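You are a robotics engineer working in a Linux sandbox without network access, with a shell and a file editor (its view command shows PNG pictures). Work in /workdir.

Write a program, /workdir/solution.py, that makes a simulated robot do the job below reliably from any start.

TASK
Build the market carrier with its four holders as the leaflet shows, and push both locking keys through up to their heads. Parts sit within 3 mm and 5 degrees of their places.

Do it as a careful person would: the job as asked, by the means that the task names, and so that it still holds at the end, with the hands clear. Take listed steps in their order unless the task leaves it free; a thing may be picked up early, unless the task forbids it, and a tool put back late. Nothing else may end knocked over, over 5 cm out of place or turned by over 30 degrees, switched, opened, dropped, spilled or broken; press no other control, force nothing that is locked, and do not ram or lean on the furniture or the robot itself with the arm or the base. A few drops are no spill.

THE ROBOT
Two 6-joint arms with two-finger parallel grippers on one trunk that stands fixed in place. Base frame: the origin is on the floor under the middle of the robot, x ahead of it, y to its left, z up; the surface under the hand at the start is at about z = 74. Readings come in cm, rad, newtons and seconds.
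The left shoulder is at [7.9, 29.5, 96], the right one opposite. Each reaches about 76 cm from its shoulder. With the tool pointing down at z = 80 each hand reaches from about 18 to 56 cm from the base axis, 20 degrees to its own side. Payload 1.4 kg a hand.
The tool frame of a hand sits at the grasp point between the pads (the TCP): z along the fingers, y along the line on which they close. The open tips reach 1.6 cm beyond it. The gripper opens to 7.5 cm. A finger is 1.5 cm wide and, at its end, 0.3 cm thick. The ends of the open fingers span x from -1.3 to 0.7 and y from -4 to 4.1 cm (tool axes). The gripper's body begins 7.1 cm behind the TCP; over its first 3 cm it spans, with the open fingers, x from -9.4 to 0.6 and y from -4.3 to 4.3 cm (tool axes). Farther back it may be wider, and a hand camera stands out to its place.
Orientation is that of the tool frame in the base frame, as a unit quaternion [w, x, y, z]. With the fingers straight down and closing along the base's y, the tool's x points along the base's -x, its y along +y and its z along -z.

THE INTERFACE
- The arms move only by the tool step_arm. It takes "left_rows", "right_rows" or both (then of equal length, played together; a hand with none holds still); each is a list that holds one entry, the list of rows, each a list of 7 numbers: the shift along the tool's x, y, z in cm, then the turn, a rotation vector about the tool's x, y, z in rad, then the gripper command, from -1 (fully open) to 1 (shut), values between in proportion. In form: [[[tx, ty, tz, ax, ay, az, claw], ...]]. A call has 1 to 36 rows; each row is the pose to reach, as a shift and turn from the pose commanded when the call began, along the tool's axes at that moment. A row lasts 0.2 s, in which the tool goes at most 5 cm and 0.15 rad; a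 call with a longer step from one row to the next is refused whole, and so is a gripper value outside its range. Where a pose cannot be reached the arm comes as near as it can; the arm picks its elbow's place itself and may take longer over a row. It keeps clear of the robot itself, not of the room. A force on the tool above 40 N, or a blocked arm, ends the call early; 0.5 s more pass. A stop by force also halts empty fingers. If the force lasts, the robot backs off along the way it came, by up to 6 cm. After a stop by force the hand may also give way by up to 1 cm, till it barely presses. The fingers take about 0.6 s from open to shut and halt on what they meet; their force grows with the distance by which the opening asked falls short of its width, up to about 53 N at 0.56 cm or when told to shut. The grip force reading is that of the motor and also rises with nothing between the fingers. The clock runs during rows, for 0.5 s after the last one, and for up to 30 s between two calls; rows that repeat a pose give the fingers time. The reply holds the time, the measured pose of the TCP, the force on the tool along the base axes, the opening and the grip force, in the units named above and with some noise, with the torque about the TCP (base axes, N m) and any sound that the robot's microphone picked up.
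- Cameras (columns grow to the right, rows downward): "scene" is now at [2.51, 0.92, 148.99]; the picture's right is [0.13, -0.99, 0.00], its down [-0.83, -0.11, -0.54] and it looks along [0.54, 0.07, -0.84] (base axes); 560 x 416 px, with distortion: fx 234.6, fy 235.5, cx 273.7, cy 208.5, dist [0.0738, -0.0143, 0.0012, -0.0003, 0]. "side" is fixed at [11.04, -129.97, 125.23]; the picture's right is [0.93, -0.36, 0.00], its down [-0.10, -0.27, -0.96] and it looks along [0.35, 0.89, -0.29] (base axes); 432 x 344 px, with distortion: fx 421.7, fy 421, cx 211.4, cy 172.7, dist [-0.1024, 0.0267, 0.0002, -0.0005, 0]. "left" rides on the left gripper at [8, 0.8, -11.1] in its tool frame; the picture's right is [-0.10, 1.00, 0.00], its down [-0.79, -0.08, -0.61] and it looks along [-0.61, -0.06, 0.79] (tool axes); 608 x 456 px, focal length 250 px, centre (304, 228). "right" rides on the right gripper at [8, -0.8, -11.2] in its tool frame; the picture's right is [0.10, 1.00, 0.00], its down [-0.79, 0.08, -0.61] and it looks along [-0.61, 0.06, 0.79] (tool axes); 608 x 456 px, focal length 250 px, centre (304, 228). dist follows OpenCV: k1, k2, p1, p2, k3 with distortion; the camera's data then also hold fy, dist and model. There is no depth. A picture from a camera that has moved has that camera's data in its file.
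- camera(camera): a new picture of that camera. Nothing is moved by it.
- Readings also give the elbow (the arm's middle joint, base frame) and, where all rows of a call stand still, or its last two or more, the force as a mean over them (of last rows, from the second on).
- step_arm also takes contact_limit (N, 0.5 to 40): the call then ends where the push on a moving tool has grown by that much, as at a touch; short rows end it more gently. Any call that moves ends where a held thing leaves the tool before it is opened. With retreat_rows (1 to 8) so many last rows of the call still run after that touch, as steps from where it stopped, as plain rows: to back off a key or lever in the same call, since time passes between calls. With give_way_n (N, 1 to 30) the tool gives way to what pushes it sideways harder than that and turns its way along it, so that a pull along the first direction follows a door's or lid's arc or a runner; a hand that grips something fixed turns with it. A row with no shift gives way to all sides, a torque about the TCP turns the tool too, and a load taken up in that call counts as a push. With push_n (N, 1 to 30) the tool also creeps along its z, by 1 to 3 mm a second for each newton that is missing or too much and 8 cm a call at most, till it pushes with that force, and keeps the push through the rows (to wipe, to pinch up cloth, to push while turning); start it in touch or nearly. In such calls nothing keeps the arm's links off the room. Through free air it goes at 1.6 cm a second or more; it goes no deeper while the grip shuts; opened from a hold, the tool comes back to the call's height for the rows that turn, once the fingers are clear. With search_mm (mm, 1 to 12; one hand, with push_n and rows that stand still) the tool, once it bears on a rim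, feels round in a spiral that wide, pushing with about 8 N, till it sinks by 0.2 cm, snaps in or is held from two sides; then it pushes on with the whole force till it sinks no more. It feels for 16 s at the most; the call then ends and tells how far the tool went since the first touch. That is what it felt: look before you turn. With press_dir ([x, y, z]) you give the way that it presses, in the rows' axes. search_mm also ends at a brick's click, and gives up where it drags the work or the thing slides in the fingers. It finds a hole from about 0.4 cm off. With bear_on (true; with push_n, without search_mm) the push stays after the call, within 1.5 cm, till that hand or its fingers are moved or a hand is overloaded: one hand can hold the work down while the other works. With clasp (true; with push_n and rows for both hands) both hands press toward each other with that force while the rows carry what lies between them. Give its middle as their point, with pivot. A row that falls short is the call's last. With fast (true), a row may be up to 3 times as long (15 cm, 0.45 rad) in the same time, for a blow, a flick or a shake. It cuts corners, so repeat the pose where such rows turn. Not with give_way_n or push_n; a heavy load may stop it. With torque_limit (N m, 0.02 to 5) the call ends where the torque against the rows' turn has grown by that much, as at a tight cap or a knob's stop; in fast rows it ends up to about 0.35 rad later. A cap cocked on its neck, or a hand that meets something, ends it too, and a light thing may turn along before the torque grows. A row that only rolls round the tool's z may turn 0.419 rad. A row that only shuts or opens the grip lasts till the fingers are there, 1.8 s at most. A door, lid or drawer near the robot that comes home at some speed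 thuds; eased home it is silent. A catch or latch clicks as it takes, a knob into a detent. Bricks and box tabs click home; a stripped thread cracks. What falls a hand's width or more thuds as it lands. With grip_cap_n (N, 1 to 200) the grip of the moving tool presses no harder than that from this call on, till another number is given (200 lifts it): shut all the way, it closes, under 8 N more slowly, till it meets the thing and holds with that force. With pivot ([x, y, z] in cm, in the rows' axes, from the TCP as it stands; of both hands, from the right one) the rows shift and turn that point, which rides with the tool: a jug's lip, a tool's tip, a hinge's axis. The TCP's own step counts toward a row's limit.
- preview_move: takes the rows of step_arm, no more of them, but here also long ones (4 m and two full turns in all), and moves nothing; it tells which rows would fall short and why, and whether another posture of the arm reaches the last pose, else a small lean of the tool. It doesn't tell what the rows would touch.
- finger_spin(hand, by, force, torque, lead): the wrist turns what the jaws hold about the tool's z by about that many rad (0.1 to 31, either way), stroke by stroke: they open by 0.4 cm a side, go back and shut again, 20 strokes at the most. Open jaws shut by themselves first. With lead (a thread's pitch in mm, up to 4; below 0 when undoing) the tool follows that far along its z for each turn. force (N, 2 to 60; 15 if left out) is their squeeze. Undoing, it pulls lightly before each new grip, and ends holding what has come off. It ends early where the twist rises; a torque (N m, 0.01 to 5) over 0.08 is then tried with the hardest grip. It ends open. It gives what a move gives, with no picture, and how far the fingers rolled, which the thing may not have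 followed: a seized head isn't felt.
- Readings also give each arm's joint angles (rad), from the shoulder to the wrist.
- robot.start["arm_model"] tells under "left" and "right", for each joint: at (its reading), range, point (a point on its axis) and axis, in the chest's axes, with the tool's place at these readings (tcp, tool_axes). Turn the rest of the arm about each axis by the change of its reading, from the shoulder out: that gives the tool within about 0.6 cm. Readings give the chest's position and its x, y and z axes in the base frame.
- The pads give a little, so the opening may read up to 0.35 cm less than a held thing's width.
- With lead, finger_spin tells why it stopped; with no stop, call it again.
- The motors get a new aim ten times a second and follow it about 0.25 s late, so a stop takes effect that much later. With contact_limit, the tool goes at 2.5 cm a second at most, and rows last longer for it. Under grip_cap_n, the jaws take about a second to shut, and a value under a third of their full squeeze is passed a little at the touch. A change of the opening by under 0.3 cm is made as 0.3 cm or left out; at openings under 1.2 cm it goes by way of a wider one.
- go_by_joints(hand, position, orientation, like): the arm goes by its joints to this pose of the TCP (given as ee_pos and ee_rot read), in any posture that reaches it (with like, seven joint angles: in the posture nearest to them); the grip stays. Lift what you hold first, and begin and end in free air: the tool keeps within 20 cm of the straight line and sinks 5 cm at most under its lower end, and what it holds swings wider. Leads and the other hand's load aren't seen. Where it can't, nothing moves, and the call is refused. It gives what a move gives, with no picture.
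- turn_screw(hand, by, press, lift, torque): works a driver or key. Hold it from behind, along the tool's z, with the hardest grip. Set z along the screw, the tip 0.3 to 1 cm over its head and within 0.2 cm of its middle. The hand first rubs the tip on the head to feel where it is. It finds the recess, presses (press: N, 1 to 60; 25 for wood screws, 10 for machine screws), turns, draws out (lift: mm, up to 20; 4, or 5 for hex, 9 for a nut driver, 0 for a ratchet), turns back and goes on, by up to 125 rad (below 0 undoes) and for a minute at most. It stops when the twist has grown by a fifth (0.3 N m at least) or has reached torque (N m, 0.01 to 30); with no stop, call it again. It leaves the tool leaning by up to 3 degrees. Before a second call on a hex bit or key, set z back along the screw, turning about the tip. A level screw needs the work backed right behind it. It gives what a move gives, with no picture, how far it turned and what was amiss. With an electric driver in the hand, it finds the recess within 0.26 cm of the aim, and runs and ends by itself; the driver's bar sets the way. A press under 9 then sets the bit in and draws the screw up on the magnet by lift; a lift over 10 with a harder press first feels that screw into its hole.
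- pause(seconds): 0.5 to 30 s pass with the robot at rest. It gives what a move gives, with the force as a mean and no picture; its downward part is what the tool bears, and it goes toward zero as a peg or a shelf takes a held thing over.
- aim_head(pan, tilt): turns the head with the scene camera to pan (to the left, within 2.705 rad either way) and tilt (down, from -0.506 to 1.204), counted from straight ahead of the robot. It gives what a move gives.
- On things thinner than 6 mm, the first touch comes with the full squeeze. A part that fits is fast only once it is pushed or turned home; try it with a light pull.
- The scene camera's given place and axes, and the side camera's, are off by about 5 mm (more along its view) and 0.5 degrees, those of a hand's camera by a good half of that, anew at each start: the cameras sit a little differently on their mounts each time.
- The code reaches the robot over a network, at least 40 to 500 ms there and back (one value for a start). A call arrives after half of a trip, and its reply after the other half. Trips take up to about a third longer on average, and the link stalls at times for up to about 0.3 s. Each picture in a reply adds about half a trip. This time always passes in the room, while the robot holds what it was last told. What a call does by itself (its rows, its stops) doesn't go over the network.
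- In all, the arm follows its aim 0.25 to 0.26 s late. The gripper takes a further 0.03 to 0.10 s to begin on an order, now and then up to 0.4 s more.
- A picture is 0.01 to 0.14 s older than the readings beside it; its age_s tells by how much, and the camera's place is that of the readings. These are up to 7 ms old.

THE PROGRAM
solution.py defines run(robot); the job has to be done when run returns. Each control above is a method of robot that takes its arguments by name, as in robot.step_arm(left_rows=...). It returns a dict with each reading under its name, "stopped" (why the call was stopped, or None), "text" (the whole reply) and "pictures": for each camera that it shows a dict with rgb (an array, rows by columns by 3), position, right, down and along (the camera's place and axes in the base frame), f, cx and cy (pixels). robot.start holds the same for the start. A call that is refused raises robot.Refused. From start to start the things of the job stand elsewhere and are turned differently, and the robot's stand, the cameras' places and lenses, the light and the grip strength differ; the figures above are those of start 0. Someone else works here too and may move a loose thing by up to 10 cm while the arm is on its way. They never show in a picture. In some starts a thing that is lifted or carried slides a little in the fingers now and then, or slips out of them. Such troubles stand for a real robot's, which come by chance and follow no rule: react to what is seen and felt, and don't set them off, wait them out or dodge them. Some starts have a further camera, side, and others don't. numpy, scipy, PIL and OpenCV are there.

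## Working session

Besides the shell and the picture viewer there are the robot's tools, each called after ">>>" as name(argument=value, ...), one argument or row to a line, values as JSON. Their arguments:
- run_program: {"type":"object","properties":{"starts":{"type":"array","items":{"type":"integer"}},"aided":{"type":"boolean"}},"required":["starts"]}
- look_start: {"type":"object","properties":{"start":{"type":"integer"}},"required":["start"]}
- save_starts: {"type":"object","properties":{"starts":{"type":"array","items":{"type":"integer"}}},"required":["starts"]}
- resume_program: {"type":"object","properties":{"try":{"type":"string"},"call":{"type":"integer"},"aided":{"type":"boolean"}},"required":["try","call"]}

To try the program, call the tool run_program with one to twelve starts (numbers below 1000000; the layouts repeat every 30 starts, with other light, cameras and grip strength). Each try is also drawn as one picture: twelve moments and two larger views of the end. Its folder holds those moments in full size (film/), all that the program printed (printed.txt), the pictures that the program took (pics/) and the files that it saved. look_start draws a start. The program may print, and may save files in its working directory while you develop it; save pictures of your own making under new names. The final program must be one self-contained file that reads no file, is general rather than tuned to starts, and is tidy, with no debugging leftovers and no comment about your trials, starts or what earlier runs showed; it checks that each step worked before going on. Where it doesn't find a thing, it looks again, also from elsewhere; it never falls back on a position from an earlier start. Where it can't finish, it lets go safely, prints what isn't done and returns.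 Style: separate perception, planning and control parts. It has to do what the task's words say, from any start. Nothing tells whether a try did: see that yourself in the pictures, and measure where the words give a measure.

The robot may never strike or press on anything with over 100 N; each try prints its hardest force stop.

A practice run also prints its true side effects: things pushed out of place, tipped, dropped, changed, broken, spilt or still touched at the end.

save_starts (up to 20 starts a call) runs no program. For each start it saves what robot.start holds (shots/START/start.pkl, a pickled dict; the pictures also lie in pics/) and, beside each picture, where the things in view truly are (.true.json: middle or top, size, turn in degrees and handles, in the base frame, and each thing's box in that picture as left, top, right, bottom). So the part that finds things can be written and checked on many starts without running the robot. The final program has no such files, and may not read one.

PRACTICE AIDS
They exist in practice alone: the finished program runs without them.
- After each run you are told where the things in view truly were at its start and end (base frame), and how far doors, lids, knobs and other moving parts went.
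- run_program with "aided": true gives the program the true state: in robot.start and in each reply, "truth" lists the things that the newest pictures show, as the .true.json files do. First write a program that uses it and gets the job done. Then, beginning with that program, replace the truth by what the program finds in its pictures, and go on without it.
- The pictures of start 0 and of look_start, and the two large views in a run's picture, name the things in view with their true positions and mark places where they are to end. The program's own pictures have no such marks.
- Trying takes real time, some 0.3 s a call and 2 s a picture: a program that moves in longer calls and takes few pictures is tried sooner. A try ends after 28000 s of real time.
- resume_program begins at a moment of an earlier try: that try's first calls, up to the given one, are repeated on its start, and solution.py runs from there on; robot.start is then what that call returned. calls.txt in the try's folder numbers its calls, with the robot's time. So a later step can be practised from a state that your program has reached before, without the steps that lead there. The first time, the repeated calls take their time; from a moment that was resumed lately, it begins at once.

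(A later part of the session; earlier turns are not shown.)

```bash
cd /workdir; cat src/a_geometry.py src/b_arm.py src/c0_shape.py src/c1_kit.py
```

```text
"""Builds the market carrier from its kit with two arms and their cameras.

Lengths are in cm and angles in rad. Poses are 4 x 4 matrices in the base frame.
The sections are: geometry, the arm's model, the parts' shapes, perception, planning,
control, and the job itself.
"""
import contextlib
import dataclasses
import functools
import itertools

import cv2
import numpy as np
from scipy.sparse.csgraph import connected_components
from scipy.spatial import ConvexHull, cKDTree
from scipy.spatial.transform import Rotation

# ======================================================================================
# Geometry
# ======================================================================================

EYE = np.eye(4)
UP = np.array([0.0, 0.0, 1.0])


def pose(rot=None, pos=(0, 0, 0)):
    out = np.eye(4)
    if rot is not None:
        out[:3, :3] = rot
    out[:3, 3] = pos
    return out


def shift(x=0.0, y=0.0, z=0.0):
    return pose(pos=(x, y, z))


def turn(axis, angle, pos=(0, 0, 0)):
    """Pose(s) at pos, turned by angle about coordinate axis 0, 1 or 2."""
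    angle = np.asarray(angle, float)
    out = np.zeros(angle.shape + (4, 4))
    i, j = (axis + 1) % 3, (axis + 2) % 3
    out[..., axis, axis] = out[..., 3, 3] = 1
    out[..., i, i] = out[..., j, j] = np.cos(angle)
    out[..., j, i] = np.sin(angle)
    out[..., i, j] = -out[..., j, i]
    out[..., :3, 3] = pos
    return out


def inverse(T):
    out = np.zeros_like(T)
    out[..., :3, :3] = np.swapaxes(T[..., :3, :3], -1, -2)
    out[..., :3, 3] = -(out[..., :3, :3] @ T[..., :3, 3:])[..., 0]
    out[..., 3, 3] = 1
    return out


def apply(T, points):
    """Points (n, 3) moved by one pose or by each of a stack of poses."""
    points = np.asarray(points, float)
    if points.ndim == 1:
        return T[..., :3, :3] @ points + T[..., :3, 3]
    return points @ np.swapaxes(T[..., :3, :3], -1, -2) + T[..., None, :3, 3]


def from_vector(v):
    """Pose(s) from a shift and a rotation vector."""
    v = np.asarray(v, float)
    out = turn(2, np.zeros(v.shape[:-1]), v[..., :3])
    out[..., :3, :3] = Rotation.from_rotvec(v[..., 3:]).as_matrix()
    return out


def to_vector(T):
    return np.concatenate([T[..., :3, 3], Rotation.from_matrix(T[..., :3, :3]).as_rotvec()], -1)


def separation(A, B):
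    """Distance and angle between two poses."""
    v = to_vector(inverse(A) @ B)
    return np.linalg.norm(v[:3]), np.linalg.norm(v[3:])


def blend(A, B, t):
    return A @ from_vector(np.multiply.outer(t, to_vector(inverse(A) @ B)))


def lines(stops, step):
    """Poses about a step apart on straight lines through the stops, from beyond the first."""
    out = []
    for A, B in zip(stops, stops[1:]):
        distance, angle = separation(A, B)
        count = int(max(distance, 15 * angle) / step) + 1
        out += list(blend(A, B, np.arange(1, count + 1) / count))
    return np.array(out)


def adjoint(T):
    """Maps a small motion given in the axes of T to the outer frame."""
    out = np.zeros((6, 6))
    out[:3, :3] = out[3:, 3:] = T[:3, :3]
    out[:3, 3:] = np.cross(T[:3, 3], T[:3, :3], axisb=0, axisc=0)
    return out


def unit(v):
    v = np.asarray(v, float)
    return v / (np.linalg.norm(v, axis=-1, keepdims=True) + 1e-12)


def heading(T):
    return np.arctan2(T[1, 0], T[0, 0])


def wrap(angle, period=2 * np.pi):
    return (angle + period / 2) % period - period / 2


# ======================================================================================
# The arm's model
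# ======================================================================================

SIDE = {"left": 1, "right": -1}
OTHER = {"left": "right", "right": "left"}
Q_LOW = np.array([-2.583, -1.536, 0.40, -1.536, 0.035, -2.059])
Q_HIGH = np.array([3.019, 2.059, 3.054, 1.536, 3.107, 2.059])
FULL_GAP = 7.5


def link_poses(side, q):
    """Nominal poses of upper arm, forearm, wrist and tool for joint angles (..., 6)."""
    q = np.asarray(q, float)
    upper = turn(2, -side * q[..., 0], (6, 30 * side, 96)) @ turn(1, q[..., 1], (2, 0, 0))
    fore = upper @ turn(1, q[..., 2], (0, 0, 26.4))
    wrist = fore @ turn(1, q[..., 3], (-6, 0, 24.5))
    tool = (wrist @ turn(0, -side * (q[..., 4] - np.pi / 2), (0, 0, 7.4))
            @ turn(2, -side * q[..., 5]) @ shift(4.4, 0, 16.65))
    return upper, fore, wrist, tool


def joint_angles(side, T):
    """Nominal joint angles for tool poses (..., 4, 4); NaN where out of reach."""
    w = apply(T, (-4.4, 0, -16.65)) - (6, 30 * side, 96)
    azimuth = np.arctan2(w[..., 1], w[..., 0])
    local = turn(2, -azimuth) @ T
    pitch = (np.arctan2(local[..., 0, 2], local[..., 2, 2]) + 0.5) % (2 * np.pi) - 0.5
    swing = np.arcsin(np.clip(-local[..., 1, 2], -1, 1))
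    out = np.hypot(w[..., 0], w[..., 1]) - 2 - 7.4 * np.sin(pitch)
    up = w[..., 2] - 7.4 * np.cos(pitch)
    a, b, crank = 26.4, np.hypot(24.5, 6), np.arctan2(6, 24.5)
    cosine = (out ** 2 + up ** 2 - a * a - b * b) / (2 * a * b)
    bend = np.arccos(np.where(np.abs(cosine) <= 1.03, np.clip(cosine, -1, 1), np.nan))
    shoulder = np.arctan2(out, up) - np.arctan2(b * np.sin(bend), a + b * np.cos(bend))
    rest = turn(0, -swing) @ turn(1, -pitch) @ local
    roll = np.arctan2(rest[..., 1, 0], rest[..., 0, 0])
    return np.stack([-side * azimuth, shoulder, bend + crank, pitch - shoulder - bend - crank,
                     np.pi / 2 - side * swing, -side * roll], -1)


def limit_margin(q):
    """How far the joints are from their nearest end; negative where out of reach."""
    return np.nan_to_num(np.minimum(q - Q_LOW, Q_HIGH - q).min(-1), nan=-1.0)


LEVERS = np.array([55.0, 55.0, 45.0, 28.0, 22.0, 14.0])


def travel(a, b):
    """About how far (cm) the hand's outermost points go between two postures."""
    return np.linalg.norm((np.asarray(b) - a) * LEVERS, axis=-1)


def gravity_torques(q):
    """Approximate torques (N m) that the arm's weight puts on its joints."""
    pitch = q[..., 1] + q[..., 2] + q[..., 3]
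    swing = q[..., 4] - np.pi / 2
    wrist = (0.95 + 0.45 * np.cos(swing)) * np.sin(pitch)
    elbow = wrist + 4.6 * np.sin(q[..., 1] + q[..., 2] - 0.27)
    shoulder = elbow + 8.0 * np.sin(q[..., 1])
    zero = np.zeros_like(pitch)
    return np.stack([zero, shoulder, elbow, wrist, 0.45 * np.sin(swing) * np.cos(pitch), zero], -1)


def joint_twists(side, q):
    """The tool's nominal motion in the base frame (rows) for each joint (columns)."""
    upper, fore, wrist, tool = link_poses(side, q)
    foot, centre = np.broadcast_to(shift(6, 30 * side), upper.shape), wrist @ shift(z=7.4)
    points = np.stack([T[..., :3, 3] for T in (foot, upper, fore, wrist, centre, centre)], -1)
    axes = np.stack([-side * foot[..., :3, 2], *[upper[..., :3, 1]] * 3, -side * wrist[..., :3, 0], -side * tool[..., :3, 2]], -1)
    return np.concatenate([np.cross(points, axes, axis=-2), axes], -2)


class ArmModel:
    """Where an arm truly is for given motor angles.

    The errors are a shift and turn of the whole arm, the joints' zeros, their sag under load,
    their play, the camera's seat on the hand, and a small rest that drifts with the posture.
    The first acts through the joints, by MOST_BEND at the most, and so fades near full stretch.
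    Perception estimates them as the work goes on.
    """

    WHOLE, ZERO, SAG, PLAY, SEAT, DRIFT = (slice(i, i + 6) for i in range(0, 36, 6))
    MOST_BEND = 0.11
    SPREAD = np.r_[0.8, 0.7, 0.5, 0.012, 0.016, 0.018,
                   0.015, 0.015, 0.015, 0.035, 0.035, 0.06,
                   1e-6, 0.002, 0.002, 0.012, 0.015, 1e-6,
                   [0.001] * 6,
                   0.25, 0.25, 0.25, 0.004, 0.004, 0.004,
                   0.0014, 0.0012, 0.0014, 0.0016, 0.0016, 0.0018]

    def __init__(self, hand, camera_seat):
        self.side = SIDE[hand]
        self.nominal_seat = camera_seat
        self.to_base = adjoint(shift(6, 30 * self.side, 90))
        self.errors = np.zeros(36)
        self.errors[self.PLAY] = (-0.002, -0.001, 0, 0, 0, 0)

    def bend(self, q, drive, errors):
        """True less motor angles; drive is the side, -1 to 1, on which each joint's play is taken up."""
        twists = joint_twists(self.side, np.clip(np.nan_to_num(q), Q_LOW, Q_HIGH))
        motion = np.broadcast_arrays(errors[..., self.WHOLE] @ self.to_base.T, q)[0]
        whole = np.linalg.solve(twists, motion[..., None])[..., 0]
        whole /= (1 + ((whole / self.MOST_BEND) ** 20).max(-1, keepdims=True)) ** 0.05
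        whole[..., 0] += self.side * errors[..., 5]
        return (whole + errors[..., self.ZERO] + errors[..., self.DRIFT] + errors[..., self.PLAY] * drive
                + errors[..., self.SAG] * gravity_torques(q))

    def seat(self):
        """The camera's pose in the tool frame."""
        return self.nominal_seat @ from_vector(self.errors[self.SEAT])

    def links(self, q, drive=0.0):
        return link_poses(self.side, q + self.bend(q, drive, self.errors))

    def tool(self, q, drive=0.0):
        return self.links(q, drive)[3]

    def solve(self, T, drive=0.0):
        """Motor angles that put the tool truly at T."""
        true = joint_angles(self.side, T)
        q, near = true.copy(), limit_margin(true) > -0.25
        drive = np.broadcast_to(drive, q.shape)[near]
        for _ in range(4):
            q[near] = true[near] - self.bend(q[near], drive, self.errors)
        return q

    def twists(self, q):
        """The tool's motion in the base frame (rows) for each joint's (columns)."""
        return to_vector(self.tool(q + 1e-5 * np.eye(6)) @ inverse(self.tool(q))).T * 1e5

    def sensitivity(self, q, drive):
        """The tool's motion in the base frame (rows) for each of the errors (columns)."""
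        bends = self.bend(q, drive, self.errors + 1e-5 * np.eye(37, 36))
        return joint_twists(self.side, q + bends[36]) @ (bends[:36] - bends[36]).T * 1e5


PAD_MIDDLE = np.array([-0.25, 0.0, 0.8])

# A finger's outline: at each z of the tool, the x of its back edge and its thickness.
FINGER_OUTLINE = np.array([(1.42, -0.9, 0.36), (1.0, -1.1, 0.42), (0.5, -1.35, 0.5),
                           (-0.1, -1.7, 0.66), (-0.9, -2.2, 0.9), (-1.9, -2.8, 1.3),
                           (-3.1, -3.8, 1.8), (-4.5, -5.6, 2.3), (-6.1, -8.9, 2.6)])


def finger_spheres():
    """Spheres (x, y, z, radius) that fill the +y finger, with its pad at y = 0."""
    out = []
    for z, back, thick in FINGER_OUTLINE:
        radius = thick / 2
        first, last = 0.65 - radius, back + radius - 0.1
        for x in np.linspace(first, last, int((first - last) / max(1.3 * radius, 0.4)) + 2):
            out.append((x, radius, z, radius))
    return np.array(out)


FINGER = finger_spheres()
PALM = np.array([(x, y, -8.3, 1.7) for x in (-0.9, -3.2, -5.6, -7.9) for y in (-3.2, -1.1, 1.1, 3.2)]
                + [(-4.4, 0, z, 3.3) for z in (-11.5, -14, -16.5)]
                + [(-7.3, y, -10.6, 1.7) for y in (-1.5, 1.5)]
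                + [(x, 0, -12.0, 1.0) for x in (0, 1.6, 3.2, 4.8, 6.4)]
                + [(8.9, 0, -12.2, 2.4)])
LIMB_SPHERES = [np.array([(0, 0, z, 4.6) for z in (12, 17, 22)] + [(0, 0, 26.4, 5.6)]),
                np.array([(-6, 0, z, 3.7) for z in (2, 6, 10, 14, 18, 21)] + [(-6, 0, 24.5, 4.8)]),
                np.array([(0, 0, 7.4, 3.7), (-6.5, 0, 7.4, 4.2), (-4, 0, 3, 4.0)])]


def hand_spheres(gap):
    """Spheres of the hand in the tool frame, the fingers first."""
    finger = FINGER + (0, gap / 2, 0, 0)
    return np.vstack([finger, finger * (1, -1, 1, 1), PALM])


# ======================================================================================
# The parts' shapes
# ======================================================================================

def both(half, middle=0.0):
    return middle - half, middle + half


def cuboid(x, y, z):
    return np.array(list(itertools.product(x, y, z)), float)


def frustum(low_half, low, high_half, high):
    return np.vstack([cuboid(both(low_half[0]), both(low_half[1]), [low]),
                      cuboid(both(high_half[0]), both(high_half[1]), [high])])


def carved(bounds, holes):
    """Cuboids that together make up a cuboid less the holes; all are given by their bounds."""
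    pieces = [np.array(bounds, float)]
    for hole in np.array(holes, float):
        whole, pieces = pieces, []
        for piece in whole:
            if np.any(piece[:, 0] >= hole[:, 1]) or np.any(piece[:, 1] <= hole[:, 0]):
                pieces.append(piece)
                continue
            for axis, end in itertools.product((2, 1, 0), (0, 1)):
                if piece[axis, 0] < hole[axis, end] < piece[axis, 1]:
                    pieces.append(piece.copy())
                    pieces[-1][axis, 1 - end] = piece[axis, end] = hole[axis, end]
    return [cuboid(*piece) for piece in pieces]


def faces(corners):
    """Planes (normal, offset) of the corners' convex hull, with the normals pointing out."""
    planes = ConvexHull(corners).equations
    same = np.abs(planes[:, None] - planes).max(2) < 1e-4
    return planes[same.argmax(1) == np.arange(len(planes))]


class Solid:
    """A body made of convex pieces, each given by its corners."""

    def __init__(self, pieces):
        self.pieces = pieces
        planes = [faces(corners) for corners in pieces]
        most = max(len(p) for p in planes)
        self.planes = np.array([np.resize(p, (most, 4)) for p in planes], np.float32)
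        self.bounds = np.array([(corners.min(0), corners.max(0)) for corners in pieces])
        self.corners = np.vstack(pieces)
        self.low, self.high = self.corners.min(0), self.corners.max(0)
        self.middle = (self.low + self.high) / 2
        self.radius = np.linalg.norm(self.high - self.middle)

    def heights(self, points):
        return np.moveaxis(self.planes[..., :3] @ points.T.astype(np.float32), -1, 0) + self.planes[..., 3]

    def distance(self, points):
        """About how far the points lie outside; negative inside."""
        beyond = np.maximum(self.bounds[:, 0] - points[:, None], points[:, None] - self.bounds[:, 1])
        from_bounds = np.linalg.norm(np.maximum(beyond, 0), axis=2) + np.minimum(beyond.max(2), 0)
        return np.maximum(self.heights(points).max(2), from_bounds).min(1)

    def entry(self, eye, points, margin=-0.01):
        """The share of each way from the eye to a point at which it enters the grown body, or inf."""
        rays = points - eye
        along = np.clip(rays @ (self.middle - eye) / (rays * rays).sum(1), 0, 1)
        near = np.linalg.norm(eye + along[:, None] * rays - self.middle, axis=1) < self.radius + 2 * abs(margin)
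        out = np.full(len(points), np.inf)
        if near.any():
            first, last = self.heights(eye[None]) - margin, self.heights(points[near]) - margin
            rise = last - first
            crossing = -first / np.where(rise == 0, 1e-9, rise)
            enter = np.maximum(np.where(rise < 0, crossing, 0).max(2), 0)
            leave = np.minimum(np.where(rise >= 0, crossing, 1).min(2), 1)
            out[near] = np.where(enter < leave, enter, np.inf).min(1)
        return out

    def creases(self, step):
        """Points along the body's edges, and the edges' directions there."""
        points, directions = [], []
        for corners in self.pieces:
            planes = faces(corners)
            on = np.abs(corners @ planes[:, :3].T + planes[:, 3]) < 1e-3
            for i, j in itertools.combinations(range(len(corners)), 2):
                length = np.linalg.norm(corners[j] - corners[i])
                if (on[i] & on[j]).sum() >= 2 and length > 0.25:
                    count = int(length / step) + 1
                    t = 0.5 + (np.arange(count) + 0.5 - count / 2) / count * (length - 0.15) / length
                    points.append(corners[i] + t[:, None] * (corners[j] - corners[i]))
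                    directions.append(np.tile((corners[j] - corners[i]) / length, (count, 1)))
        points, directions = np.vstack(points), np.vstack(directions)
        across = unit(np.cross(directions, (0.31, 0.53, 0.79)))
        filled = np.mean([self.distance(points + 0.02 * (np.cos(a) * across + np.sin(a) * np.cross(directions, across))) < 0
                          for a in np.arange(36) * np.pi / 18], 0)
        keep = (np.abs(filled - 0.5) > 0.06) & (filled < 0.92)
        return points[keep], directions[keep]
def span(x0, x1, y0, y1, z0, z1):
    """A box as (pose, half sizes) from its bounds."""
    low, high = np.array([x0, y0, z0], float), np.array([x1, y1, z1], float)
    return pose(pos=(low + high) / 2), (high - low) / 2


def box_around(corners):
    return span(*np.c_[corners.min(0), corners.max(0)].ravel())


def box_solid(boxes):
    return Solid([apply(T, cuboid(*map(both, half))) for T, half in boxes])


def spread_out(points, count):
    """Indices of so many of the points, each as far as can be from those before it."""
    distances = np.linalg.norm(points - points.mean(0), axis=1)
    chosen = [distances.argmin()]
    distances = np.full(len(points), np.inf)
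    for _ in range(min(count, len(points)) - 1):
        distances = np.minimum(distances, np.linalg.norm(points - points[chosen[-1]], axis=1))
        chosen.append(distances.argmax())
    return np.array(chosen)


def wobble(extent):
    """Spreads of a motion about a body's own axes that moves its ends, this far out, by about 1."""
    return np.r_[1, 1, 1, 1.2 / np.sqrt(extent @ extent - extent ** 2)]


TABLE_TOP = 74.0
HALF_TURN = turn(2, np.pi)
ON_SIDE, ON_HEAD, ON_END = turn(0, np.pi / 2), turn(0, np.pi), turn(1, -np.pi / 2)


class Shape(Solid):
    """A kind of part: its edges to see it by, and its bulk to keep clear of.

    A part stands on z = 0 of its own frame. Falls are the other ways in which it can lie.
    """

    def __init__(self, pieces, falls=(), boxes=None, twins=(EYE, HALF_TURN)):
        super().__init__(pieces)
        self.twins = twins
        self.boxes = boxes or [box_around(self.corners)]
        self.edges, self.directions = self.creases(min(0.45, self.radius / 14))
        picks = np.random.default_rng(0).uniform(self.low, self.high, (3000, 3))
        depths = self.distance(picks)
        self.weight = 0.006 * np.prod(self.high - self.low) * (depths < 0).mean()
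        inner = picks[depths < 0.5 * depths.min()]
        self.inner = inner[spread_out(inner, 30)]
        outline = self.edges[spread_out(self.edges, int(8 * self.radius) + 20)]
        self.spheres = np.c_[outline, np.full(len(outline), 0.15)]
        self.wobble = wobble(self.high - self.middle)
        self.rests = [self.laid(T) for T in (EYE, *falls)]
        self.stable = [T for T in self.rests if self.steadiness(T) > 0.13]
        self.overturn = shift(*self.middle) @ ON_HEAD @ shift(*-self.middle)

    def laid(self, T):
        """The pose T, lifted so that the part touches z = 0."""
        return shift(z=-apply(T, self.corners)[:, 2].min()) @ T

    def steadiness(self, T):
        """The half width of the foot on which the part stands in the pose T, over the height of its middle."""
        corners = apply(T, self.corners)
        return np.ptp(corners[corners[:, 2] < 0.05, :2], axis=0).min() / 2 / apply(T, self.middle)[2]

    def at_rest(self, T):
        """The pose nearest to T in which the part rests on the table."""
        rest = max((r @ twin for r in self.rests for twin in self.twins), key=lambda r: r[2, :3] @ T[2, :3])
        out = turn(2, heading(T @ inverse(rest)), (0, 0, TABLE_TOP)) @ rest
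        out[:2, 3] += (apply(T, self.middle) - apply(out, self.middle))[:2]
        return out

    def is_resting(self, T):
        return np.linalg.norm(apply(T, self.corners) - apply(self.at_rest(T), self.corners), axis=1).max() < 0.4


class Pierced(Shape):
    """A holder's shape, with the windows that a finger can go into; they play no part in seeing it."""

    WINDOWS = Solid([np.vstack([cuboid(both(half), both(9), [z]) for half, z in ((0.2, 6.1), (1.1, 7.6), (1.35, 8.6), (1.0, 9.6), (0.3, 10.3))])])

    def distance(self, points):
        return np.maximum(super().distance(points), -self.WINDOWS.distance(points))


CORNERS = list(itertools.product((-1, 1), (-1, 1)))
FLOOR_TOP, SEAT_U, SEAT_V, MORTISE_U, GROOVE_V = 1.8, 5.6, 5.0, 11.8, 9.4
RACK_SLOT_STEP, RACK_CARD = 4.2, (-14.8, 6.3, 1.4)


def floor_pieces():
    grooves = [(both(10.675), both(0.425, k * GROOVE_V), (1.0, 3)) for k in (-1, 0, 1)]
    sockets = [(both(1.535, i * SEAT_U), both(1.535, j * SEAT_V), (0.75, 3)) for i, j in CORNERS]
    mortises = [(both(0.735, i * MORTISE_U), both(1.53), (0.5, 3)) for i in (-1, 1)]
    return carved((both(13.7), both(10.8), (0, FLOOR_TOP)), grooves + sockets + mortises)


def rack_pieces():
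    slots = [(both(10.78), both(0.475, k * RACK_SLOT_STEP), (1.0, 3)) for k in range(4)]
    mortises = [(both(1.58, x), both(0.78, -5.6), (1.2, 3)) for x in (-4.0, 6.1)]
    card = (both(0.16, RACK_CARD[0]), both(3.15, RACK_CARD[1]), (RACK_CARD[2], 3))
    return carved(((-16.5, 12.1), (-7.8, 14.6), (0, 2.4)), slots + mortises + [card])


def holder_half(z):
    """Outer half length and half width of a holder at this height."""
    return np.array([3.53 + 0.081 * z, 3.09 + 0.061 * z])


def holder_pieces():
    """Four tapering walls, each with a notch in its top and bottom edge."""
    wall, top, pieces = 0.71, 15.8, []
    for axis, inset, notches in [(1, 0.0, [(1.7, 1.2, 2.95, 0.0), (2.66, 14.5, 4.19, top)]),
                                 (0, wall, [(0.9, 1.5, 2.2, 0.0), (1.65, 14.7, 2.98, top)])]:
        def end(z):
            return holder_half(z)[1 - axis] - inset, z

        outlines = [[(k * end(z)[0], z) for k in (-1, 1) for _, z, _, _ in notches]]
        outlines += [[(k * s, z) for s, z in [(s0, z0), end(z0), end(z1), (s1, z1)]]
                     for k in (-1, 1) for s0, z0, s1, z1 in notches]
        for side, outline in itertools.product((-1, 1), outlines):
            corners = np.array([(side * (holder_half(z)[axis] - d), s, z) for s, z in outline for d in (0, wall)])
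            pieces.append(corners[:, [axis, 1 - axis, 2]])
    return pieces


def upright_pieces():
    tenon = carved((both(0.7), both(1.0), (19.0, 22.38)), [(both(1), both(0.44), both(0.45, 21.1))])
    return [cuboid(both(0.7), both(1.5), (0, 1.22)), cuboid(both(0.7), both(2.3), (1.22, 19.0)),
            *tenon, frustum((0.7, 1.0), 22.38, (0.5, 0.8), 22.7)]


def key_pieces():
    return [cuboid((-1.95, 0), both(0.8), (0, 1.8)), cuboid((0, 2.45), both(0.4), (0, 0.8)),
            np.vstack([cuboid([2.45], both(0.4), (0, 0.8)), cuboid([2.85], both(0.25), both(0.25, 0.4))])]


def bar_pieces():
    holes = [(both(0.755, i * MORTISE_U), both(1.05), (-1, 3)) for i in (-1, 1)]
    return carved((both(14.3), both(1.7), (0, 1.6)), holes + [(both(3.05), both(0.137), (0.6, 3))])


FLOOR = Shape(floor_pieces())
RACK = Shape(rack_pieces(), twins=(EYE,))
BLOCK = Shape([cuboid(both(1.5), both(1.5), (0, 1.0)), cuboid(both(2.65), both(2.2), (1.0, 2.84)),
               frustum((2.65, 2.2), 2.84, (2.4, 1.95), 3.2)], [ON_HEAD, ON_SIDE, ON_END])
LONG = Shape(carved((both(10.6), both(0.375), (0, 4.8)), [(both(0.45), both(1), (2.8, 6))]), [ON_SIDE, ON_HEAD])
CROSS = Shape(carved((both(10.7), both(0.37), (0, 4.0)),
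                     [(both(0.45, k * GROOVE_V), both(1), (-1, 2.0)) for k in (-1, 0, 1)]), [ON_SIDE, ON_HEAD])
HOLDER = Pierced(holder_pieces(), [turn(0, np.pi / 2 - 0.061), turn(1, np.pi / 2 - 0.081), ON_HEAD],
                 [span(-a, a, -b, b, z - 3.95, z) for z in (3.95, 7.9, 11.85, 15.8) for a, b in [holder_half(z)]])
UPRIGHT = Shape(upright_pieces(), [ON_END, ON_SIDE],
                [span(-0.7, 0.7, -2.3, 2.3, 0, 19.0), span(-0.7, 0.7, -1.0, 1.0, 19.0, 22.7)])
BAR = Shape(bar_pieces(), [ON_HEAD, ON_SIDE])
KEY = Shape(key_pieces(), [ON_SIDE, inverse(ON_SIDE), ON_HEAD, ON_END],
            [span(-1.95, 0, -0.8, 0.8, 0, 1.8), span(0, 2.85, -0.4, 0.4, 0, 0.8)], twins=(EYE,))
CARD = Shape([cuboid(both(3.0), both(0.1), (0, 5.0))], [ON_SIDE], twins=(EYE,))

# Parts that look the same upside down, but for a notch or a slot.
TWO_FACED = LONG, CROSS, BAR

TABLE_HALF = np.array([35.0, 55.0])
TABLE = Shape([cuboid(*map(both, TABLE_HALF), (-0.3, 0))])
LEAFLET = Shape([np.vstack([cuboid((x, x + 0.15), both(21.2), [z]) for x, z in ((0, 0.35), (15.1, 26.55))])],
                boxes=[(turn(1, 0.523, (7.9, 0, 13.3)), np.array([1.0, 22.0, 16.0])), span(5, 19, -22, 22, 0, 9)])

# What stands in the rack at the start, and where.
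RACK_LOAD = [(CROSS, shift(0, 0, 1.0)), *[(LONG, shift(0, k * RACK_SLOT_STEP, 1.0)) for k in (1, 2, 3)],
             (CARD, turn(2, -np.pi / 2, RACK_CARD))]
FULL_RACK = Shape(RACK.pieces + [apply(T, c) for shape, T in RACK_LOAD[:4] for c in shape.pieces], twins=(EYE,))

# The robot's own bulk.
TRUNK = [span(-16, 16.2, -42.5, 42.5, 79, 85.7), span(0, 12.5, 24, 36, 85, 101),
         span(0, 12.5, -36, -24, 85, 101), span(-5, 4, -4.5, 4.5, 85, 160)]
LIMB_BOXES = [[span(-5, 5, -5, 5, 0, 31.5)], [span(-10.5, -1.5, -4.6, 4.6, -3, 29)],
              [span(-10.5, 4, -4, 4, -3, 11.5)],
              [span(-9.6, 1, -6.5, 6.5, -11, -4), span(-4, 1, -5.3, 5.3, -4, 1.7),
               span(-7.6, -1.2, -3.2, 3.2, -17, -11), span(-1.2, 11.2, -2.2, 2.2, -14.4, -10)]]
TRUNK_SOLID = box_solid(TRUNK[:3])
LIMB_SOLIDS = [box_solid(boxes) for boxes in LIMB_BOXES[:3]]
PALM_SOLID = box_solid([span(-9.6, 0.8, -5.2, 5.2, -11, -6.4), LIMB_BOXES[3][2]])
CAMERA_SOLID = box_solid(LIMB_BOXES[3][3:])
FINGER_SOLIDS = {side: Solid([np.vstack([cuboid((back - 0.1, 0.65), (0, side * thick), [z + 0.2 * (z > 1.2) - 0.6 * (z < -6)])
                                         for z, back, thick in FINGER_OUTLINE[[i, j]]])
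                              for i, j in ((0, 3), (3, 5), (5, 7), (7, 8))]) for side in (-1, 1)}
```

```bash
cd /workdir; cat src/d0_vision.py src/d1_scene.py
```

```text
# ======================================================================================
# Perception: pictures and the fit of a shape's edges to them
# ======================================================================================

class Picture:
    """One picture, its lens, and how both arms stood: {hand: (angles, drive, gap)}."""

    BINS = 8

    def __init__(self, camera, data, postures):
        self.camera, self.postures = camera, postures
        self.rgb = np.asarray(data["rgb"])
        self.size = self.rgb.shape[1::-1]
        self.focal = float(data["f"]), float(data.get("fy", data["f"]))
        self.centre = float(data["cx"]) - 0.5, float(data["cy"]) - 0.5
        self.matrix = np.array([[self.focal[0], 0, self.centre[0]], [0, self.focal[1], self.centre[1]], [0, 0, 1]])
        self.lens = [float(k) for k in data.get("dist", [0] * 5)]
        left, _, right = np.linalg.svd(np.c_[data["right"], data["down"], data["along"]])
        self.pose = self.given = pose(left @ right, data["position"])

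    def project(self, points):
        """Pixels of points in the camera's frame."""
        scale = 1 / np.maximum(points[..., 2], 0.5)
        x, y = points[..., 0] * scale, points[..., 1] * scale
        if any(self.lens):
            k1, k2, p1, p2, _ = self.lens
            r2 = np.minimum(x * x + y * y, 3.0)
            gain = 1 + k1 * r2 + k2 * r2 * r2 + 2 * p1 * y + 2 * p2 * x
            x, y = x * gain + p2 * r2, y * gain + p1 * r2
        return np.stack([x * self.focal[0] + self.centre[0], y * self.focal[1] + self.centre[1]], -1)

    def rays(self, pixels):
        """Points at depth 1 that show at these pixels."""
        flat = cv2.undistortPoints(np.asarray(pixels, float).reshape(-1, 1, 2), self.matrix, np.array(self.lens))[:, 0]
        return np.c_[flat, np.ones(len(flat))]

    def within(self, pixels, border=4):
        x, y = pixels[..., 0], pixels[..., 1]
        return (x >= border) & (y >= border) & (x < self.size[0] - border) & (y < self.size[1] - border)

    def cells(self, pixels):
        """Rows and columns nearest to the pixels."""
        return tuple(np.clip((pixels[..., k] + 0.5).astype(np.int32), 0, self.size[k] - 1) for k in (1, 0))

    def colour(self):
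        return self.rgb.astype(np.float32)

    def warmth(self):
        """Above about 0.1 on wood, and below about 0.04 on the table; glare counts as wood."""
        soft = cv2.GaussianBlur(self.colour, (0, 0), 1.0)
        warmth = (soft[..., 0] - soft[..., 2]) / (soft[..., 0] + soft[..., 2] + 10)
        return np.where(soft[..., 0] > 200, np.maximum(warmth, 0.1), warmth)

    def edge_distances(self):
        """For each direction of an edge's normal, every pixel's distance from such an edge."""
        level = np.log(cv2.GaussianBlur(self.colour, (0, 0), 0.9) + 14)
        gx, gy = (cv2.Sobel(level, cv2.CV_32F, *axes, scale=0.125) for axes in ((1, 0), (0, 1)))
        xx, xy, yy = (gx * gx).sum(2), (gx * gy).sum(2), (gy * gy).sum(2)
        strength, angle = np.sqrt(xx + yy), 0.5 * np.arctan2(2 * xy, xx - yy)
        columns, rows = np.meshgrid(*map(np.arange, self.size))
        ridge = strength > 0.055
        for way in (-1, 1):
            ridge &= strength >= cv2.remap(strength, np.float32(columns + way * np.cos(angle)),
                                           np.float32(rows + way * np.sin(angle)), cv2.INTER_LINEAR)
        maps = [cv2.distanceTransform(np.uint8(~ridge | (np.abs(wrap(angle - k * np.pi / self.BINS, np.pi)) > 0.36)),
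                                      cv2.DIST_L2, 3) for k in range(self.BINS)]
        return np.uint8(np.minimum(np.array(maps) * 8, 255))

    def nearness(self, pixels, tangents, blur):
        """From 0 to 1: how near each pixel is to an edge that runs along its tangent."""
        bins = np.round(np.arctan2(tangents[..., 0], -tangents[..., 1]) * self.BINS / np.pi).astype(int) % self.BINS
        table = np.exp(-0.5 * (np.arange(256) / 8 / blur) ** 2)
        return table[self.edge_distances[(bins, *self.cells(pixels))]]

    def edge_offsets(self, pixels, normals, reach):
        """How far along its normal from each pixel an edge lies, and how clear (0 to 1) that is."""
        steps = np.arange(-reach - 1.5, reach + 1.6, 0.5)
        line = pixels[:, None] + steps[:, None] * normals[:, None]
        tangents = normals[:, None, ::-1] * (1, -1)
        profile = np.mean([cv2.remap(self.colour, np.float32(line + side * tangents), None, cv2.INTER_CUBIC,
                                     borderMode=cv2.BORDER_REPLICATE) for side in (-1.5, -0.5, 0.5, 1.5)], 0)
        slope = np.linalg.norm(profile[:, 2:] - profile[:, :-2], axis=2)
        contrast = (slope / (profile[:, 1:-1].mean(2) + 15))[:, 1:-1]
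        before, here, after, steps = slope[:, :-2], slope[:, 1:-1], slope[:, 2:], steps[2:-2]
        merit = ((here > before) & (here >= after)) * np.minimum(contrast, 0.25) * np.exp(-1.4 * (steps / reach) ** 2)
        best = np.arange(len(pixels)), merit.argmax(1)
        bend = np.minimum(before[best] - 2 * here[best] + after[best], -1e-6)
        offsets = steps[best[1]] + np.clip(0.25 * (before[best] - after[best]) / bend, -0.5, 0.5)
        return offsets, (merit[best] > 0) * np.clip((contrast[best] - 0.045) / 0.08, 0, 1)


def hidden(eye, points, screens):
    """Which points the screens, each (solid, pose, margin), hide from the eye."""
    out = np.zeros(len(points), bool)
    for solid, T, margin in screens:
        if out.all():
            break
        back = inverse(T)
        out[~out] = np.isfinite(solid.entry(apply(back, eye), apply(back, points[~out]), margin))
    return out


class Sight:
    """The edge points of a shape at pose T that a picture from a camera at pose C should show."""

    SPACING = 5.0

    def __init__(self, picture, C, shape, T, screens):
        self.picture, self.relative = picture, inverse(C) @ T
        self.points, self.directions = shape.edges, shape.directions
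        pixels, tangents = self.traced(EYE)
        deep = apply(self.relative, self.points)[:, 2]
        chosen = np.flatnonzero(picture.within(pixels) & (deep > 2)
                                & (np.linalg.norm(tangents, axis=1) > 0.25 * picture.focal[0] / np.maximum(deep, 3)))
        if len(chosen):
            chosen = chosen[~hidden(C[:3, 3], apply(T, self.points[chosen]), screens + [(shape, T, -0.01)])]
        lean = np.round(np.arctan2(tangents[chosen, 1], tangents[chosen, 0]) * 4 / np.pi) % 4
        cells = np.floor(pixels[chosen] / self.SPACING) @ (4, 4000) + lean
        chosen = chosen[np.unique(cells, return_index=True)[1]]
        self.points, self.directions = self.points[chosen], self.directions[chosen]
        self.inner = shape.inner[~hidden(C[:3, 3], apply(T, shape.inner), screens)] if len(chosen) else shape.inner[:0]

    def __len__(self):
        return len(self.points)

    def traced(self, motion, every=1):
        """Pixels and their tangents after one motion of the shape, or each of many."""
        T = self.relative @ motion
        points = self.points[::every]
        pixels = self.picture.project(apply(T, points))
        return pixels, (self.picture.project(apply(T, points + 0.1 * self.directions[::every])) - pixels) * 10

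    def scales(self):
        """Pixels to a centimetre at each point."""
        return self.picture.focal[0] / np.maximum(apply(self.relative, self.points)[:, 2], 2)

    def flow(self, motion):
        """How the pixels (n, 2, 6) move with a small further motion of the shape."""
        nudged = self.picture.project(apply(self.relative @ motion @ from_vector(1e-4 * np.eye(7, 6)), self.points))
        return np.moveaxis(nudged[:6] - nudged[6], 0, -1) * 1e4

    def likeness(self, motions, blur, every):
        pixels, tangents = self.traced(motions, every)
        return ((self.picture.nearness(pixels, tangents, blur) - 0.3) * self.picture.within(pixels)).sum(1)

    def measure(self, motion, reach):
        """Rows, offsets and weights of the equations that tie a further motion to the picture's edges."""
        pixels, tangents = self.traced(motion)
        normals = unit(tangents[:, ::-1] * (1, -1))
        offsets, weights = self.picture.edge_offsets(pixels, normals, reach)
        return np.einsum("ni,nij->nj", normals, self.flow(motion)), offsets, weights * self.picture.within(pixels)

    def bare(self, motion):
        """For the points inside the shape: whether the picture shows the table there instead."""
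        points = apply(self.relative @ motion, self.inner)
        pixels = self.picture.project(points[points[:, 2] > 3])
        return self.picture.warmth[self.picture.cells(pixels[self.picture.within(pixels)])] < 0.04


class Fit:
    """The motion of a shape, likely under the covariance, that best lays its edges on those in the sights."""

    PIXEL_NOISE, SHAPE_NOISE = 0.7, 0.05

    def __init__(self, sights, covariance, rng):
        self.sights, self.prior = sights, np.linalg.inv(covariance)
        self.count = sum(map(len, sights))
        fits = [self.refined(start) for start in self.starts(np.linalg.cholesky(covariance), rng)]
        _, self.motion, self.information, self.hits = max(fits, key=lambda fit: fit[0])
        self.surprise = self.motion @ self.prior @ self.motion
        self.share = self.hits / self.count
        bare = np.concatenate([s.bare(from_vector(self.motion)) for s in sights])
        self.bare = bare.sum() / (len(bare) + 2)

    def stands(self):
        """Whether the colours bear the fit out, or its edges leave no doubt; wood looks grey in a cold light."""
        return self.bare < 0.2 or self.share > 0.6 + 6 / self.count

    def starts(self, root, rng):
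        """A few motions worth refining, from a random search that narrows down."""
        flow = np.vstack([s.flow(EYE).reshape(-1, 6) for s in self.sights]) @ root
        _, spreads, modes = np.linalg.svd(flow / np.sqrt(self.count), full_matrices=False)
        if spreads[0] < 0.9:
            return [np.zeros(6)]
        every, basis, free = self.count // 90 + 1, modes @ root.T, spreads > 0.4

        def best(draws, blur, count):
            merit = sum(s.likeness(from_vector(draws @ basis), blur, every) for s in self.sights)
            ranked = draws[np.argsort((draws ** 2).sum(1) * 0.4 - merit)[:300]]
            kept = []
            while len(ranked) and len(kept) < count:
                kept.append(ranked[0])
                ranked = ranked[np.linalg.norm((ranked - ranked[0]) * spreads, axis=1) > 1.3 * blur]
            return np.array(kept)

        count = int(np.clip(8 * np.prod(np.maximum(1, 0.9 * spreads)), 60, 9000))
        draws = np.vstack([np.zeros(6), 1.25 * free * rng.normal(size=(count, 6))])
        draws = best(draws, 3.5 if count > 2000 else 2.2, 3 + count // 600)
        for step, blur in ((2.5, 2.2), (1.3, 1.5), (0.7, 1.2))[0 if count > 500 else 1:]:
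            moves = free * np.minimum(0.6, step / (spreads + 1e-9)) * rng.normal(size=(len(draws), 50, 6))
            draws = best(np.vstack([draws, (draws[:, None] + moves).reshape(-1, 6)]), blur, max(2, len(draws) // 2))
        return draws[:3] @ basis

    def refined(self, motion):
        variances = self.PIXEL_NOISE ** 2 + np.concatenate([self.SHAPE_NOISE * s.scales() for s in self.sights]) ** 2
        for reach in (3.0, 2.0, 1.5):
            T = from_vector(motion)
            rows, offsets, clear = map(np.concatenate, zip(*[s.measure(T, reach) for s in self.sights]))
            step = np.zeros(6)
            for width in (0.45 * reach, 0.35 * reach, 0.3 * reach):
                misses = offsets - rows @ step
                weighted = rows.T * clear / (1 + (misses / width) ** 2) / variances
                information = weighted @ rows
                step = np.linalg.solve(information + self.prior, weighted @ offsets - self.prior @ motion)
            motion = to_vector(T @ from_vector(step))
        hits = clear @ np.exp(-0.5 * ((offsets - rows @ step) / 0.7) ** 2)
        return hits - 0.4 * motion @ self.prior @ motion, motion, information, hits
# ======================================================================================
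# Perception: one estimate of arms, cameras and parts together
# ======================================================================================

def lying(slide, spin):
    """Spreads of a thing that lies flat on something and is this uncertain in place and heading."""
    return np.array([slide, slide, 0.015, 0.002, 0.002, spin])


IN_RACK = np.array([0.1, 0.08, 0.02, 0.03, 0.03, 0.006])
SLIP = np.array([0.04, 0.003, 0.04, 0.002, 0.015, 0.002])


class Thing:
    """A part. It rides on its parent: a hand, another thing, or None for the table.

    Surety is the evidence that it is not the other way up.
    """

    def __init__(self, name, shape, slot):
        self.name, self.shape, self.slot = name, shape, slot
        self.parent = self.local = None
        self.seen = self.missed = 0
        self.surety = np.inf

    @property
    def known(self):
        return self.local is not None


class Scene:
    """A Kalman filter over the errors of both arms, the head camera and every part's pose."""

    SLOTS = {"left": slice(0, 36), "right": slice(36, 72), "scene": slice(72, 78)}
    SPREAD = np.r_[ArmModel.SPREAD, ArmModel.SPREAD, 0.5, 0.5, 0.9, [0.009] * 3, np.zeros(6 * 20)]

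    def __init__(self, seats, postures):
        self.arms = {hand: ArmModel(hand, seats[hand]) for hand in SIDE}
        self.head = np.zeros(6)
        self.postures = dict(postures)
        self.things, self.furniture = [], []
        self.rng = np.random.default_rng(1)
        self.covariance = np.diag(self.SPREAD ** 2)

    # ---- where things are, and how that depends on the errors

    def tool(self, hand, postures=None):
        return self.arms[hand].tool(*(postures or self.postures)[hand][:2])

    def pads(self, hand):
        return self.tool(hand) @ shift(*PAD_MIDDLE)

    def pose(self, item, postures=None):
        """The pose of a thing, of a hand, or of the base frame (None)."""
        if item is None:
            return EYE
        if item in SIDE:
            return self.tool(item, postures)
        return self.pose(item.parent, postures) @ item.local

    def sensitivity(self, item, postures=None):
        """The motion, in the base frame, of a thing or hand for each of the errors."""
        out = np.zeros((6, len(self.covariance)))
        if item in SIDE:
            out[:, self.SLOTS[item]] = self.arms[item].sensitivity(*(postures or self.postures)[item][:2])
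        elif item is not None:
            out = self.sensitivity(item.parent, postures)
            out[:, item.slot] = adjoint(self.pose(item, postures))
        return out

    def camera(self, picture):
        if picture.camera in SIDE:
            return self.tool(picture.camera, picture.postures) @ self.arms[picture.camera].seat()
        return picture.given @ from_vector(self.head)

    def camera_sensitivity(self, picture):
        slot, in_hand = self.SLOTS[picture.camera], picture.camera in SIDE
        out = self.sensitivity(picture.camera if in_hand else None, picture.postures)
        out[:, slot][:, ArmModel.SEAT if in_hand else slice(6)] = adjoint(self.camera(picture))
        return out

    def known(self, shape=None):
        return [t for t in self.things if t.known and shape in (None, t.shape)]

    def held(self, hand):
        return next((thing for thing in self.known() if thing.parent == hand), None)

    def robot_screens(self, picture):
        """The robot's own parts that can stand before a camera."""
        out = [(TRUNK_SOLID, EYE, 0.3)]
        for hand, (q, drive, gap) in picture.postures.items():
            *limbs, tool = self.arms[hand].links(q, drive)
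            own = hand == picture.camera
            out += [(solid, T, 0.0) for solid, T in zip(LIMB_SOLIDS, limbs)]
            out += [(FINGER_SOLIDS[side], tool @ shift(y=side * gap / 2), 0.13 if own else 0.3) for side in (-1, 1)]
            out += [(PALM_SOLID, tool, 0.0)] + ([] if own else [(CAMERA_SOLID, tool, 0.0)])
        return out

    def screens(self, picture):
        """For each known thing, and for the robot and the furniture under None: what it may hide."""
        out = {thing: [(thing.shape, self.pose(thing, picture.postures), -0.01)] for thing in self.known()}
        return {None: self.robot_screens(picture) + self.furniture, **out}

    # ---- changes

    def add(self, name, shape):
        first = 78 + 6 * len(self.things)
        self.things.append(Thing(name, shape, slice(first, first + 6)))
        return self.things[-1]

    def put(self, thing, parent, T, spreads, axes=None):
        """Start afresh on a thing: it rides on the parent, at the pose T in the base frame."""
        thing.parent, thing.local = parent, inverse(self.pose(parent)) @ T
        thing.seen = thing.missed = 0
        self.covariance[thing.slot] = self.covariance[:, thing.slot] = 0
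        self.loosen(thing, spreads, axes)

    def stir(self, thing, spreads, axes=None):
        """The covariance of a motion of the thing, about its origin and the base's axes unless others are given."""
        T, rows = self.pose(thing), np.zeros((len(self.covariance), 6))
        rows[thing.slot] = adjoint(inverse(T) @ (shift(*T[:3, 3]) if axes is None else axes)) * spreads
        return rows @ rows.T

    def loosen(self, thing, spreads, axes=None):
        self.covariance += self.stir(thing, spreads, axes)

    def mishap(self, thing, hands):
        """The covariance for when the thing was shifted, or one of these hands stands off its model."""
        if thing.parent in SIDE:
            out = self.stir(thing, 10 * SLIP, self.pads(thing.parent))
        elif thing.parent is None and thing.shape.is_resting(thing.local):
            out = self.stir(thing, lying(0.4, 0.3 / thing.shape.radius))
        else:
            spreads = 0.25 * wobble(np.maximum(-thing.shape.low, thing.shape.high))
            wedged = thing.shape in (BLOCK, HOLDER) and thing.seen >= 2
            out = self.stir(thing, spreads * (not wedged), self.pose(thing))
        for hand in hands:
            out[self.drift(hand), self.drift(hand)] += (3 * ArmModel.SPREAD[ArmModel.DRIFT]) ** 2
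        return out

    def drift(self, hand):
        return np.arange(len(self.covariance))[self.SLOTS[hand]][ArmModel.DRIFT]

    def moved(self, postures):
        """The arms now stand so; their drift is forgotten as far as they have gone."""
        for hand, (q, _, _) in postures.items():
            before = self.postures[hand][0]
            kept = np.exp(-np.abs(q - before) / 0.1 - travel(q, before) / 40)
            drift = self.drift(hand)
            self.arms[hand].errors[ArmModel.DRIFT] *= kept
            self.covariance[drift] *= kept[:, None]
            self.covariance[:, drift] *= kept
            self.covariance[drift, drift] += (1 - kept ** 2) * ArmModel.SPREAD[ArmModel.DRIFT] ** 2
        self.postures = dict(postures)

    def correct(self, change):
        for hand, arm in self.arms.items():
            arm.errors += change[self.SLOTS[hand]]
        self.head += change[self.SLOTS["scene"]]
        for thing in self.known():
            thing.local = thing.local @ from_vector(change[thing.slot])

    # ---- pictures

    def sight(self, picture, thing, screens, motion=EYE):
        others = [s for owner, group in screens.items() if owner is not thing for s in group]
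        return Sight(picture, self.camera(picture), thing.shape, self.pose(thing, picture.postures) @ motion, others)

    def weigh(self, picture, thing, screens):
        """Let the few edges that tell which way up a thing is have their say, and turn it over if they speak against it."""
        overturn = thing.shape.overturn
        for sign, motion in ((1, EYE), (-1, overturn)):
            sight = self.sight(picture, thing, screens, motion)
            telling = cKDTree(apply(overturn, thing.shape.edges)).query(sight.points)[0] > 0.35
            if telling.any():
                _, offsets, clear = sight.measure(EYE, 1.5)
                thing.surety += sign * (clear * np.exp(-0.5 * offsets ** 2) - 0.3)[telling].sum()
        if thing.surety < 0:
            thing.local, thing.surety = thing.local @ overturn, -thing.surety
            self.covariance[thing.slot] = adjoint(overturn) @ self.covariance[thing.slot]
            self.covariance[:, thing.slot] = self.covariance[:, thing.slot] @ adjoint(overturn).T

    def observe(self, picture, things=None):
        """Learn from a picture, and note in it the things that it showed and those that it should have."""
        screens = self.screens(picture)
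        sights = {thing: self.sight(picture, thing, screens) for thing in things or self.known()}
        fits, misses = {}, []
        for thing in sorted(sights, key=lambda t: -len(sights[t])):
            sight = sights[thing]
            if len(sight) < 12:
                break
            unsure = [] if any(t.parent not in SIDE for t in fits) else list(SIDE.keys() & {picture.camera})
            fit = self.match(sight, thing, unsure)
            if fit and self.shifted(sight, fit) > 5:
                screens = self.screens(picture)
                sights = {t: self.sight(picture, t, screens) for t in sights}
                fit = self.match(sights[thing], thing, unsure) if len(sights[thing]) >= 12 else None
            if fit:
                fits[thing] = fit
                thing.seen, thing.missed = thing.seen + 1, 0
                if thing.surety < 30 and thing.parent not in SIDE:
                    self.weigh(picture, thing, screens)
            elif len(sight) >= 25:
                misses.append(thing)
                bare = sight.bare(EYE)
                thing.missed += bare.sum() > 0.4 * len(bare) + 2
        picture.pose, picture.fits, picture.misses = self.camera(picture), fits, misses

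    def review(self, pictures):
        """Learn everything anew from these pictures, starting from the present estimate."""
        now = self.postures
        self.covariance = np.diag(self.SPREAD ** 2)
        for thing in self.known():
            self.loosen(thing, IN_RACK if thing.parent else lying(0.3, 0.3 / thing.shape.radius))
        for picture in pictures:
            self.moved(picture.postures)
            self.observe(picture)
        self.moved(now)

    @staticmethod
    def shifted(sight, fit):
        """How many pixels the fit moved the edges."""
        return np.linalg.norm(sight.traced(from_vector(fit.motion))[0] - sight.traced(EYE)[0], axis=1).mean()

    def match(self, sight, thing, unsure):
        """Fit one thing to a picture and, if it is there, update the estimate; a long step moves the mean only."""
        picture = sight.picture
        T = self.pose(thing, picture.postures)
        sight.relative = inverse(self.camera(picture)) @ T
        rows = adjoint(inverse(T)) @ (self.sensitivity(thing, picture.postures) - self.camera_sensitivity(picture))
        middle = adjoint(shift(*sight.points.mean(0)))
        blur = np.linalg.norm(apply(sight.relative, sight.points.mean(0))) / picture.focal[0]
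        noise = middle * np.r_[[0.01 + 0.12 * blur] * 3, [0.0008 + 0.12 * blur / thing.shape.radius] * 3]
        expected = rows @ self.covariance @ rows.T + noise @ noise.T
        fit = Fit([sight], expected, self.rng)
        if fit.share < 0.65 and len(sight) >= 25:
            mishap = self.mishap(thing, unsure)
            wider = expected + rows @ mishap @ rows.T
            other = Fit([sight], wider, self.rng)
            if other.share > max(0.55, fit.share + 0.15) and other.stands():
                fit, expected = other, wider
                self.covariance += mishap
        if fit.share < 0.42 + 2 / len(sight) or not fit.stands() or fit.surprise > 45:
            return None
        gain = self.covariance @ rows.T @ fit.prior
        self.correct(gain @ fit.motion)
        if self.shifted(sight, fit) <= 5:
            self.covariance -= gain @ (expected - np.linalg.inv(fit.prior + fit.information)) @ gain.T
            self.covariance = (self.covariance + self.covariance.T) / 2
        return fit
```

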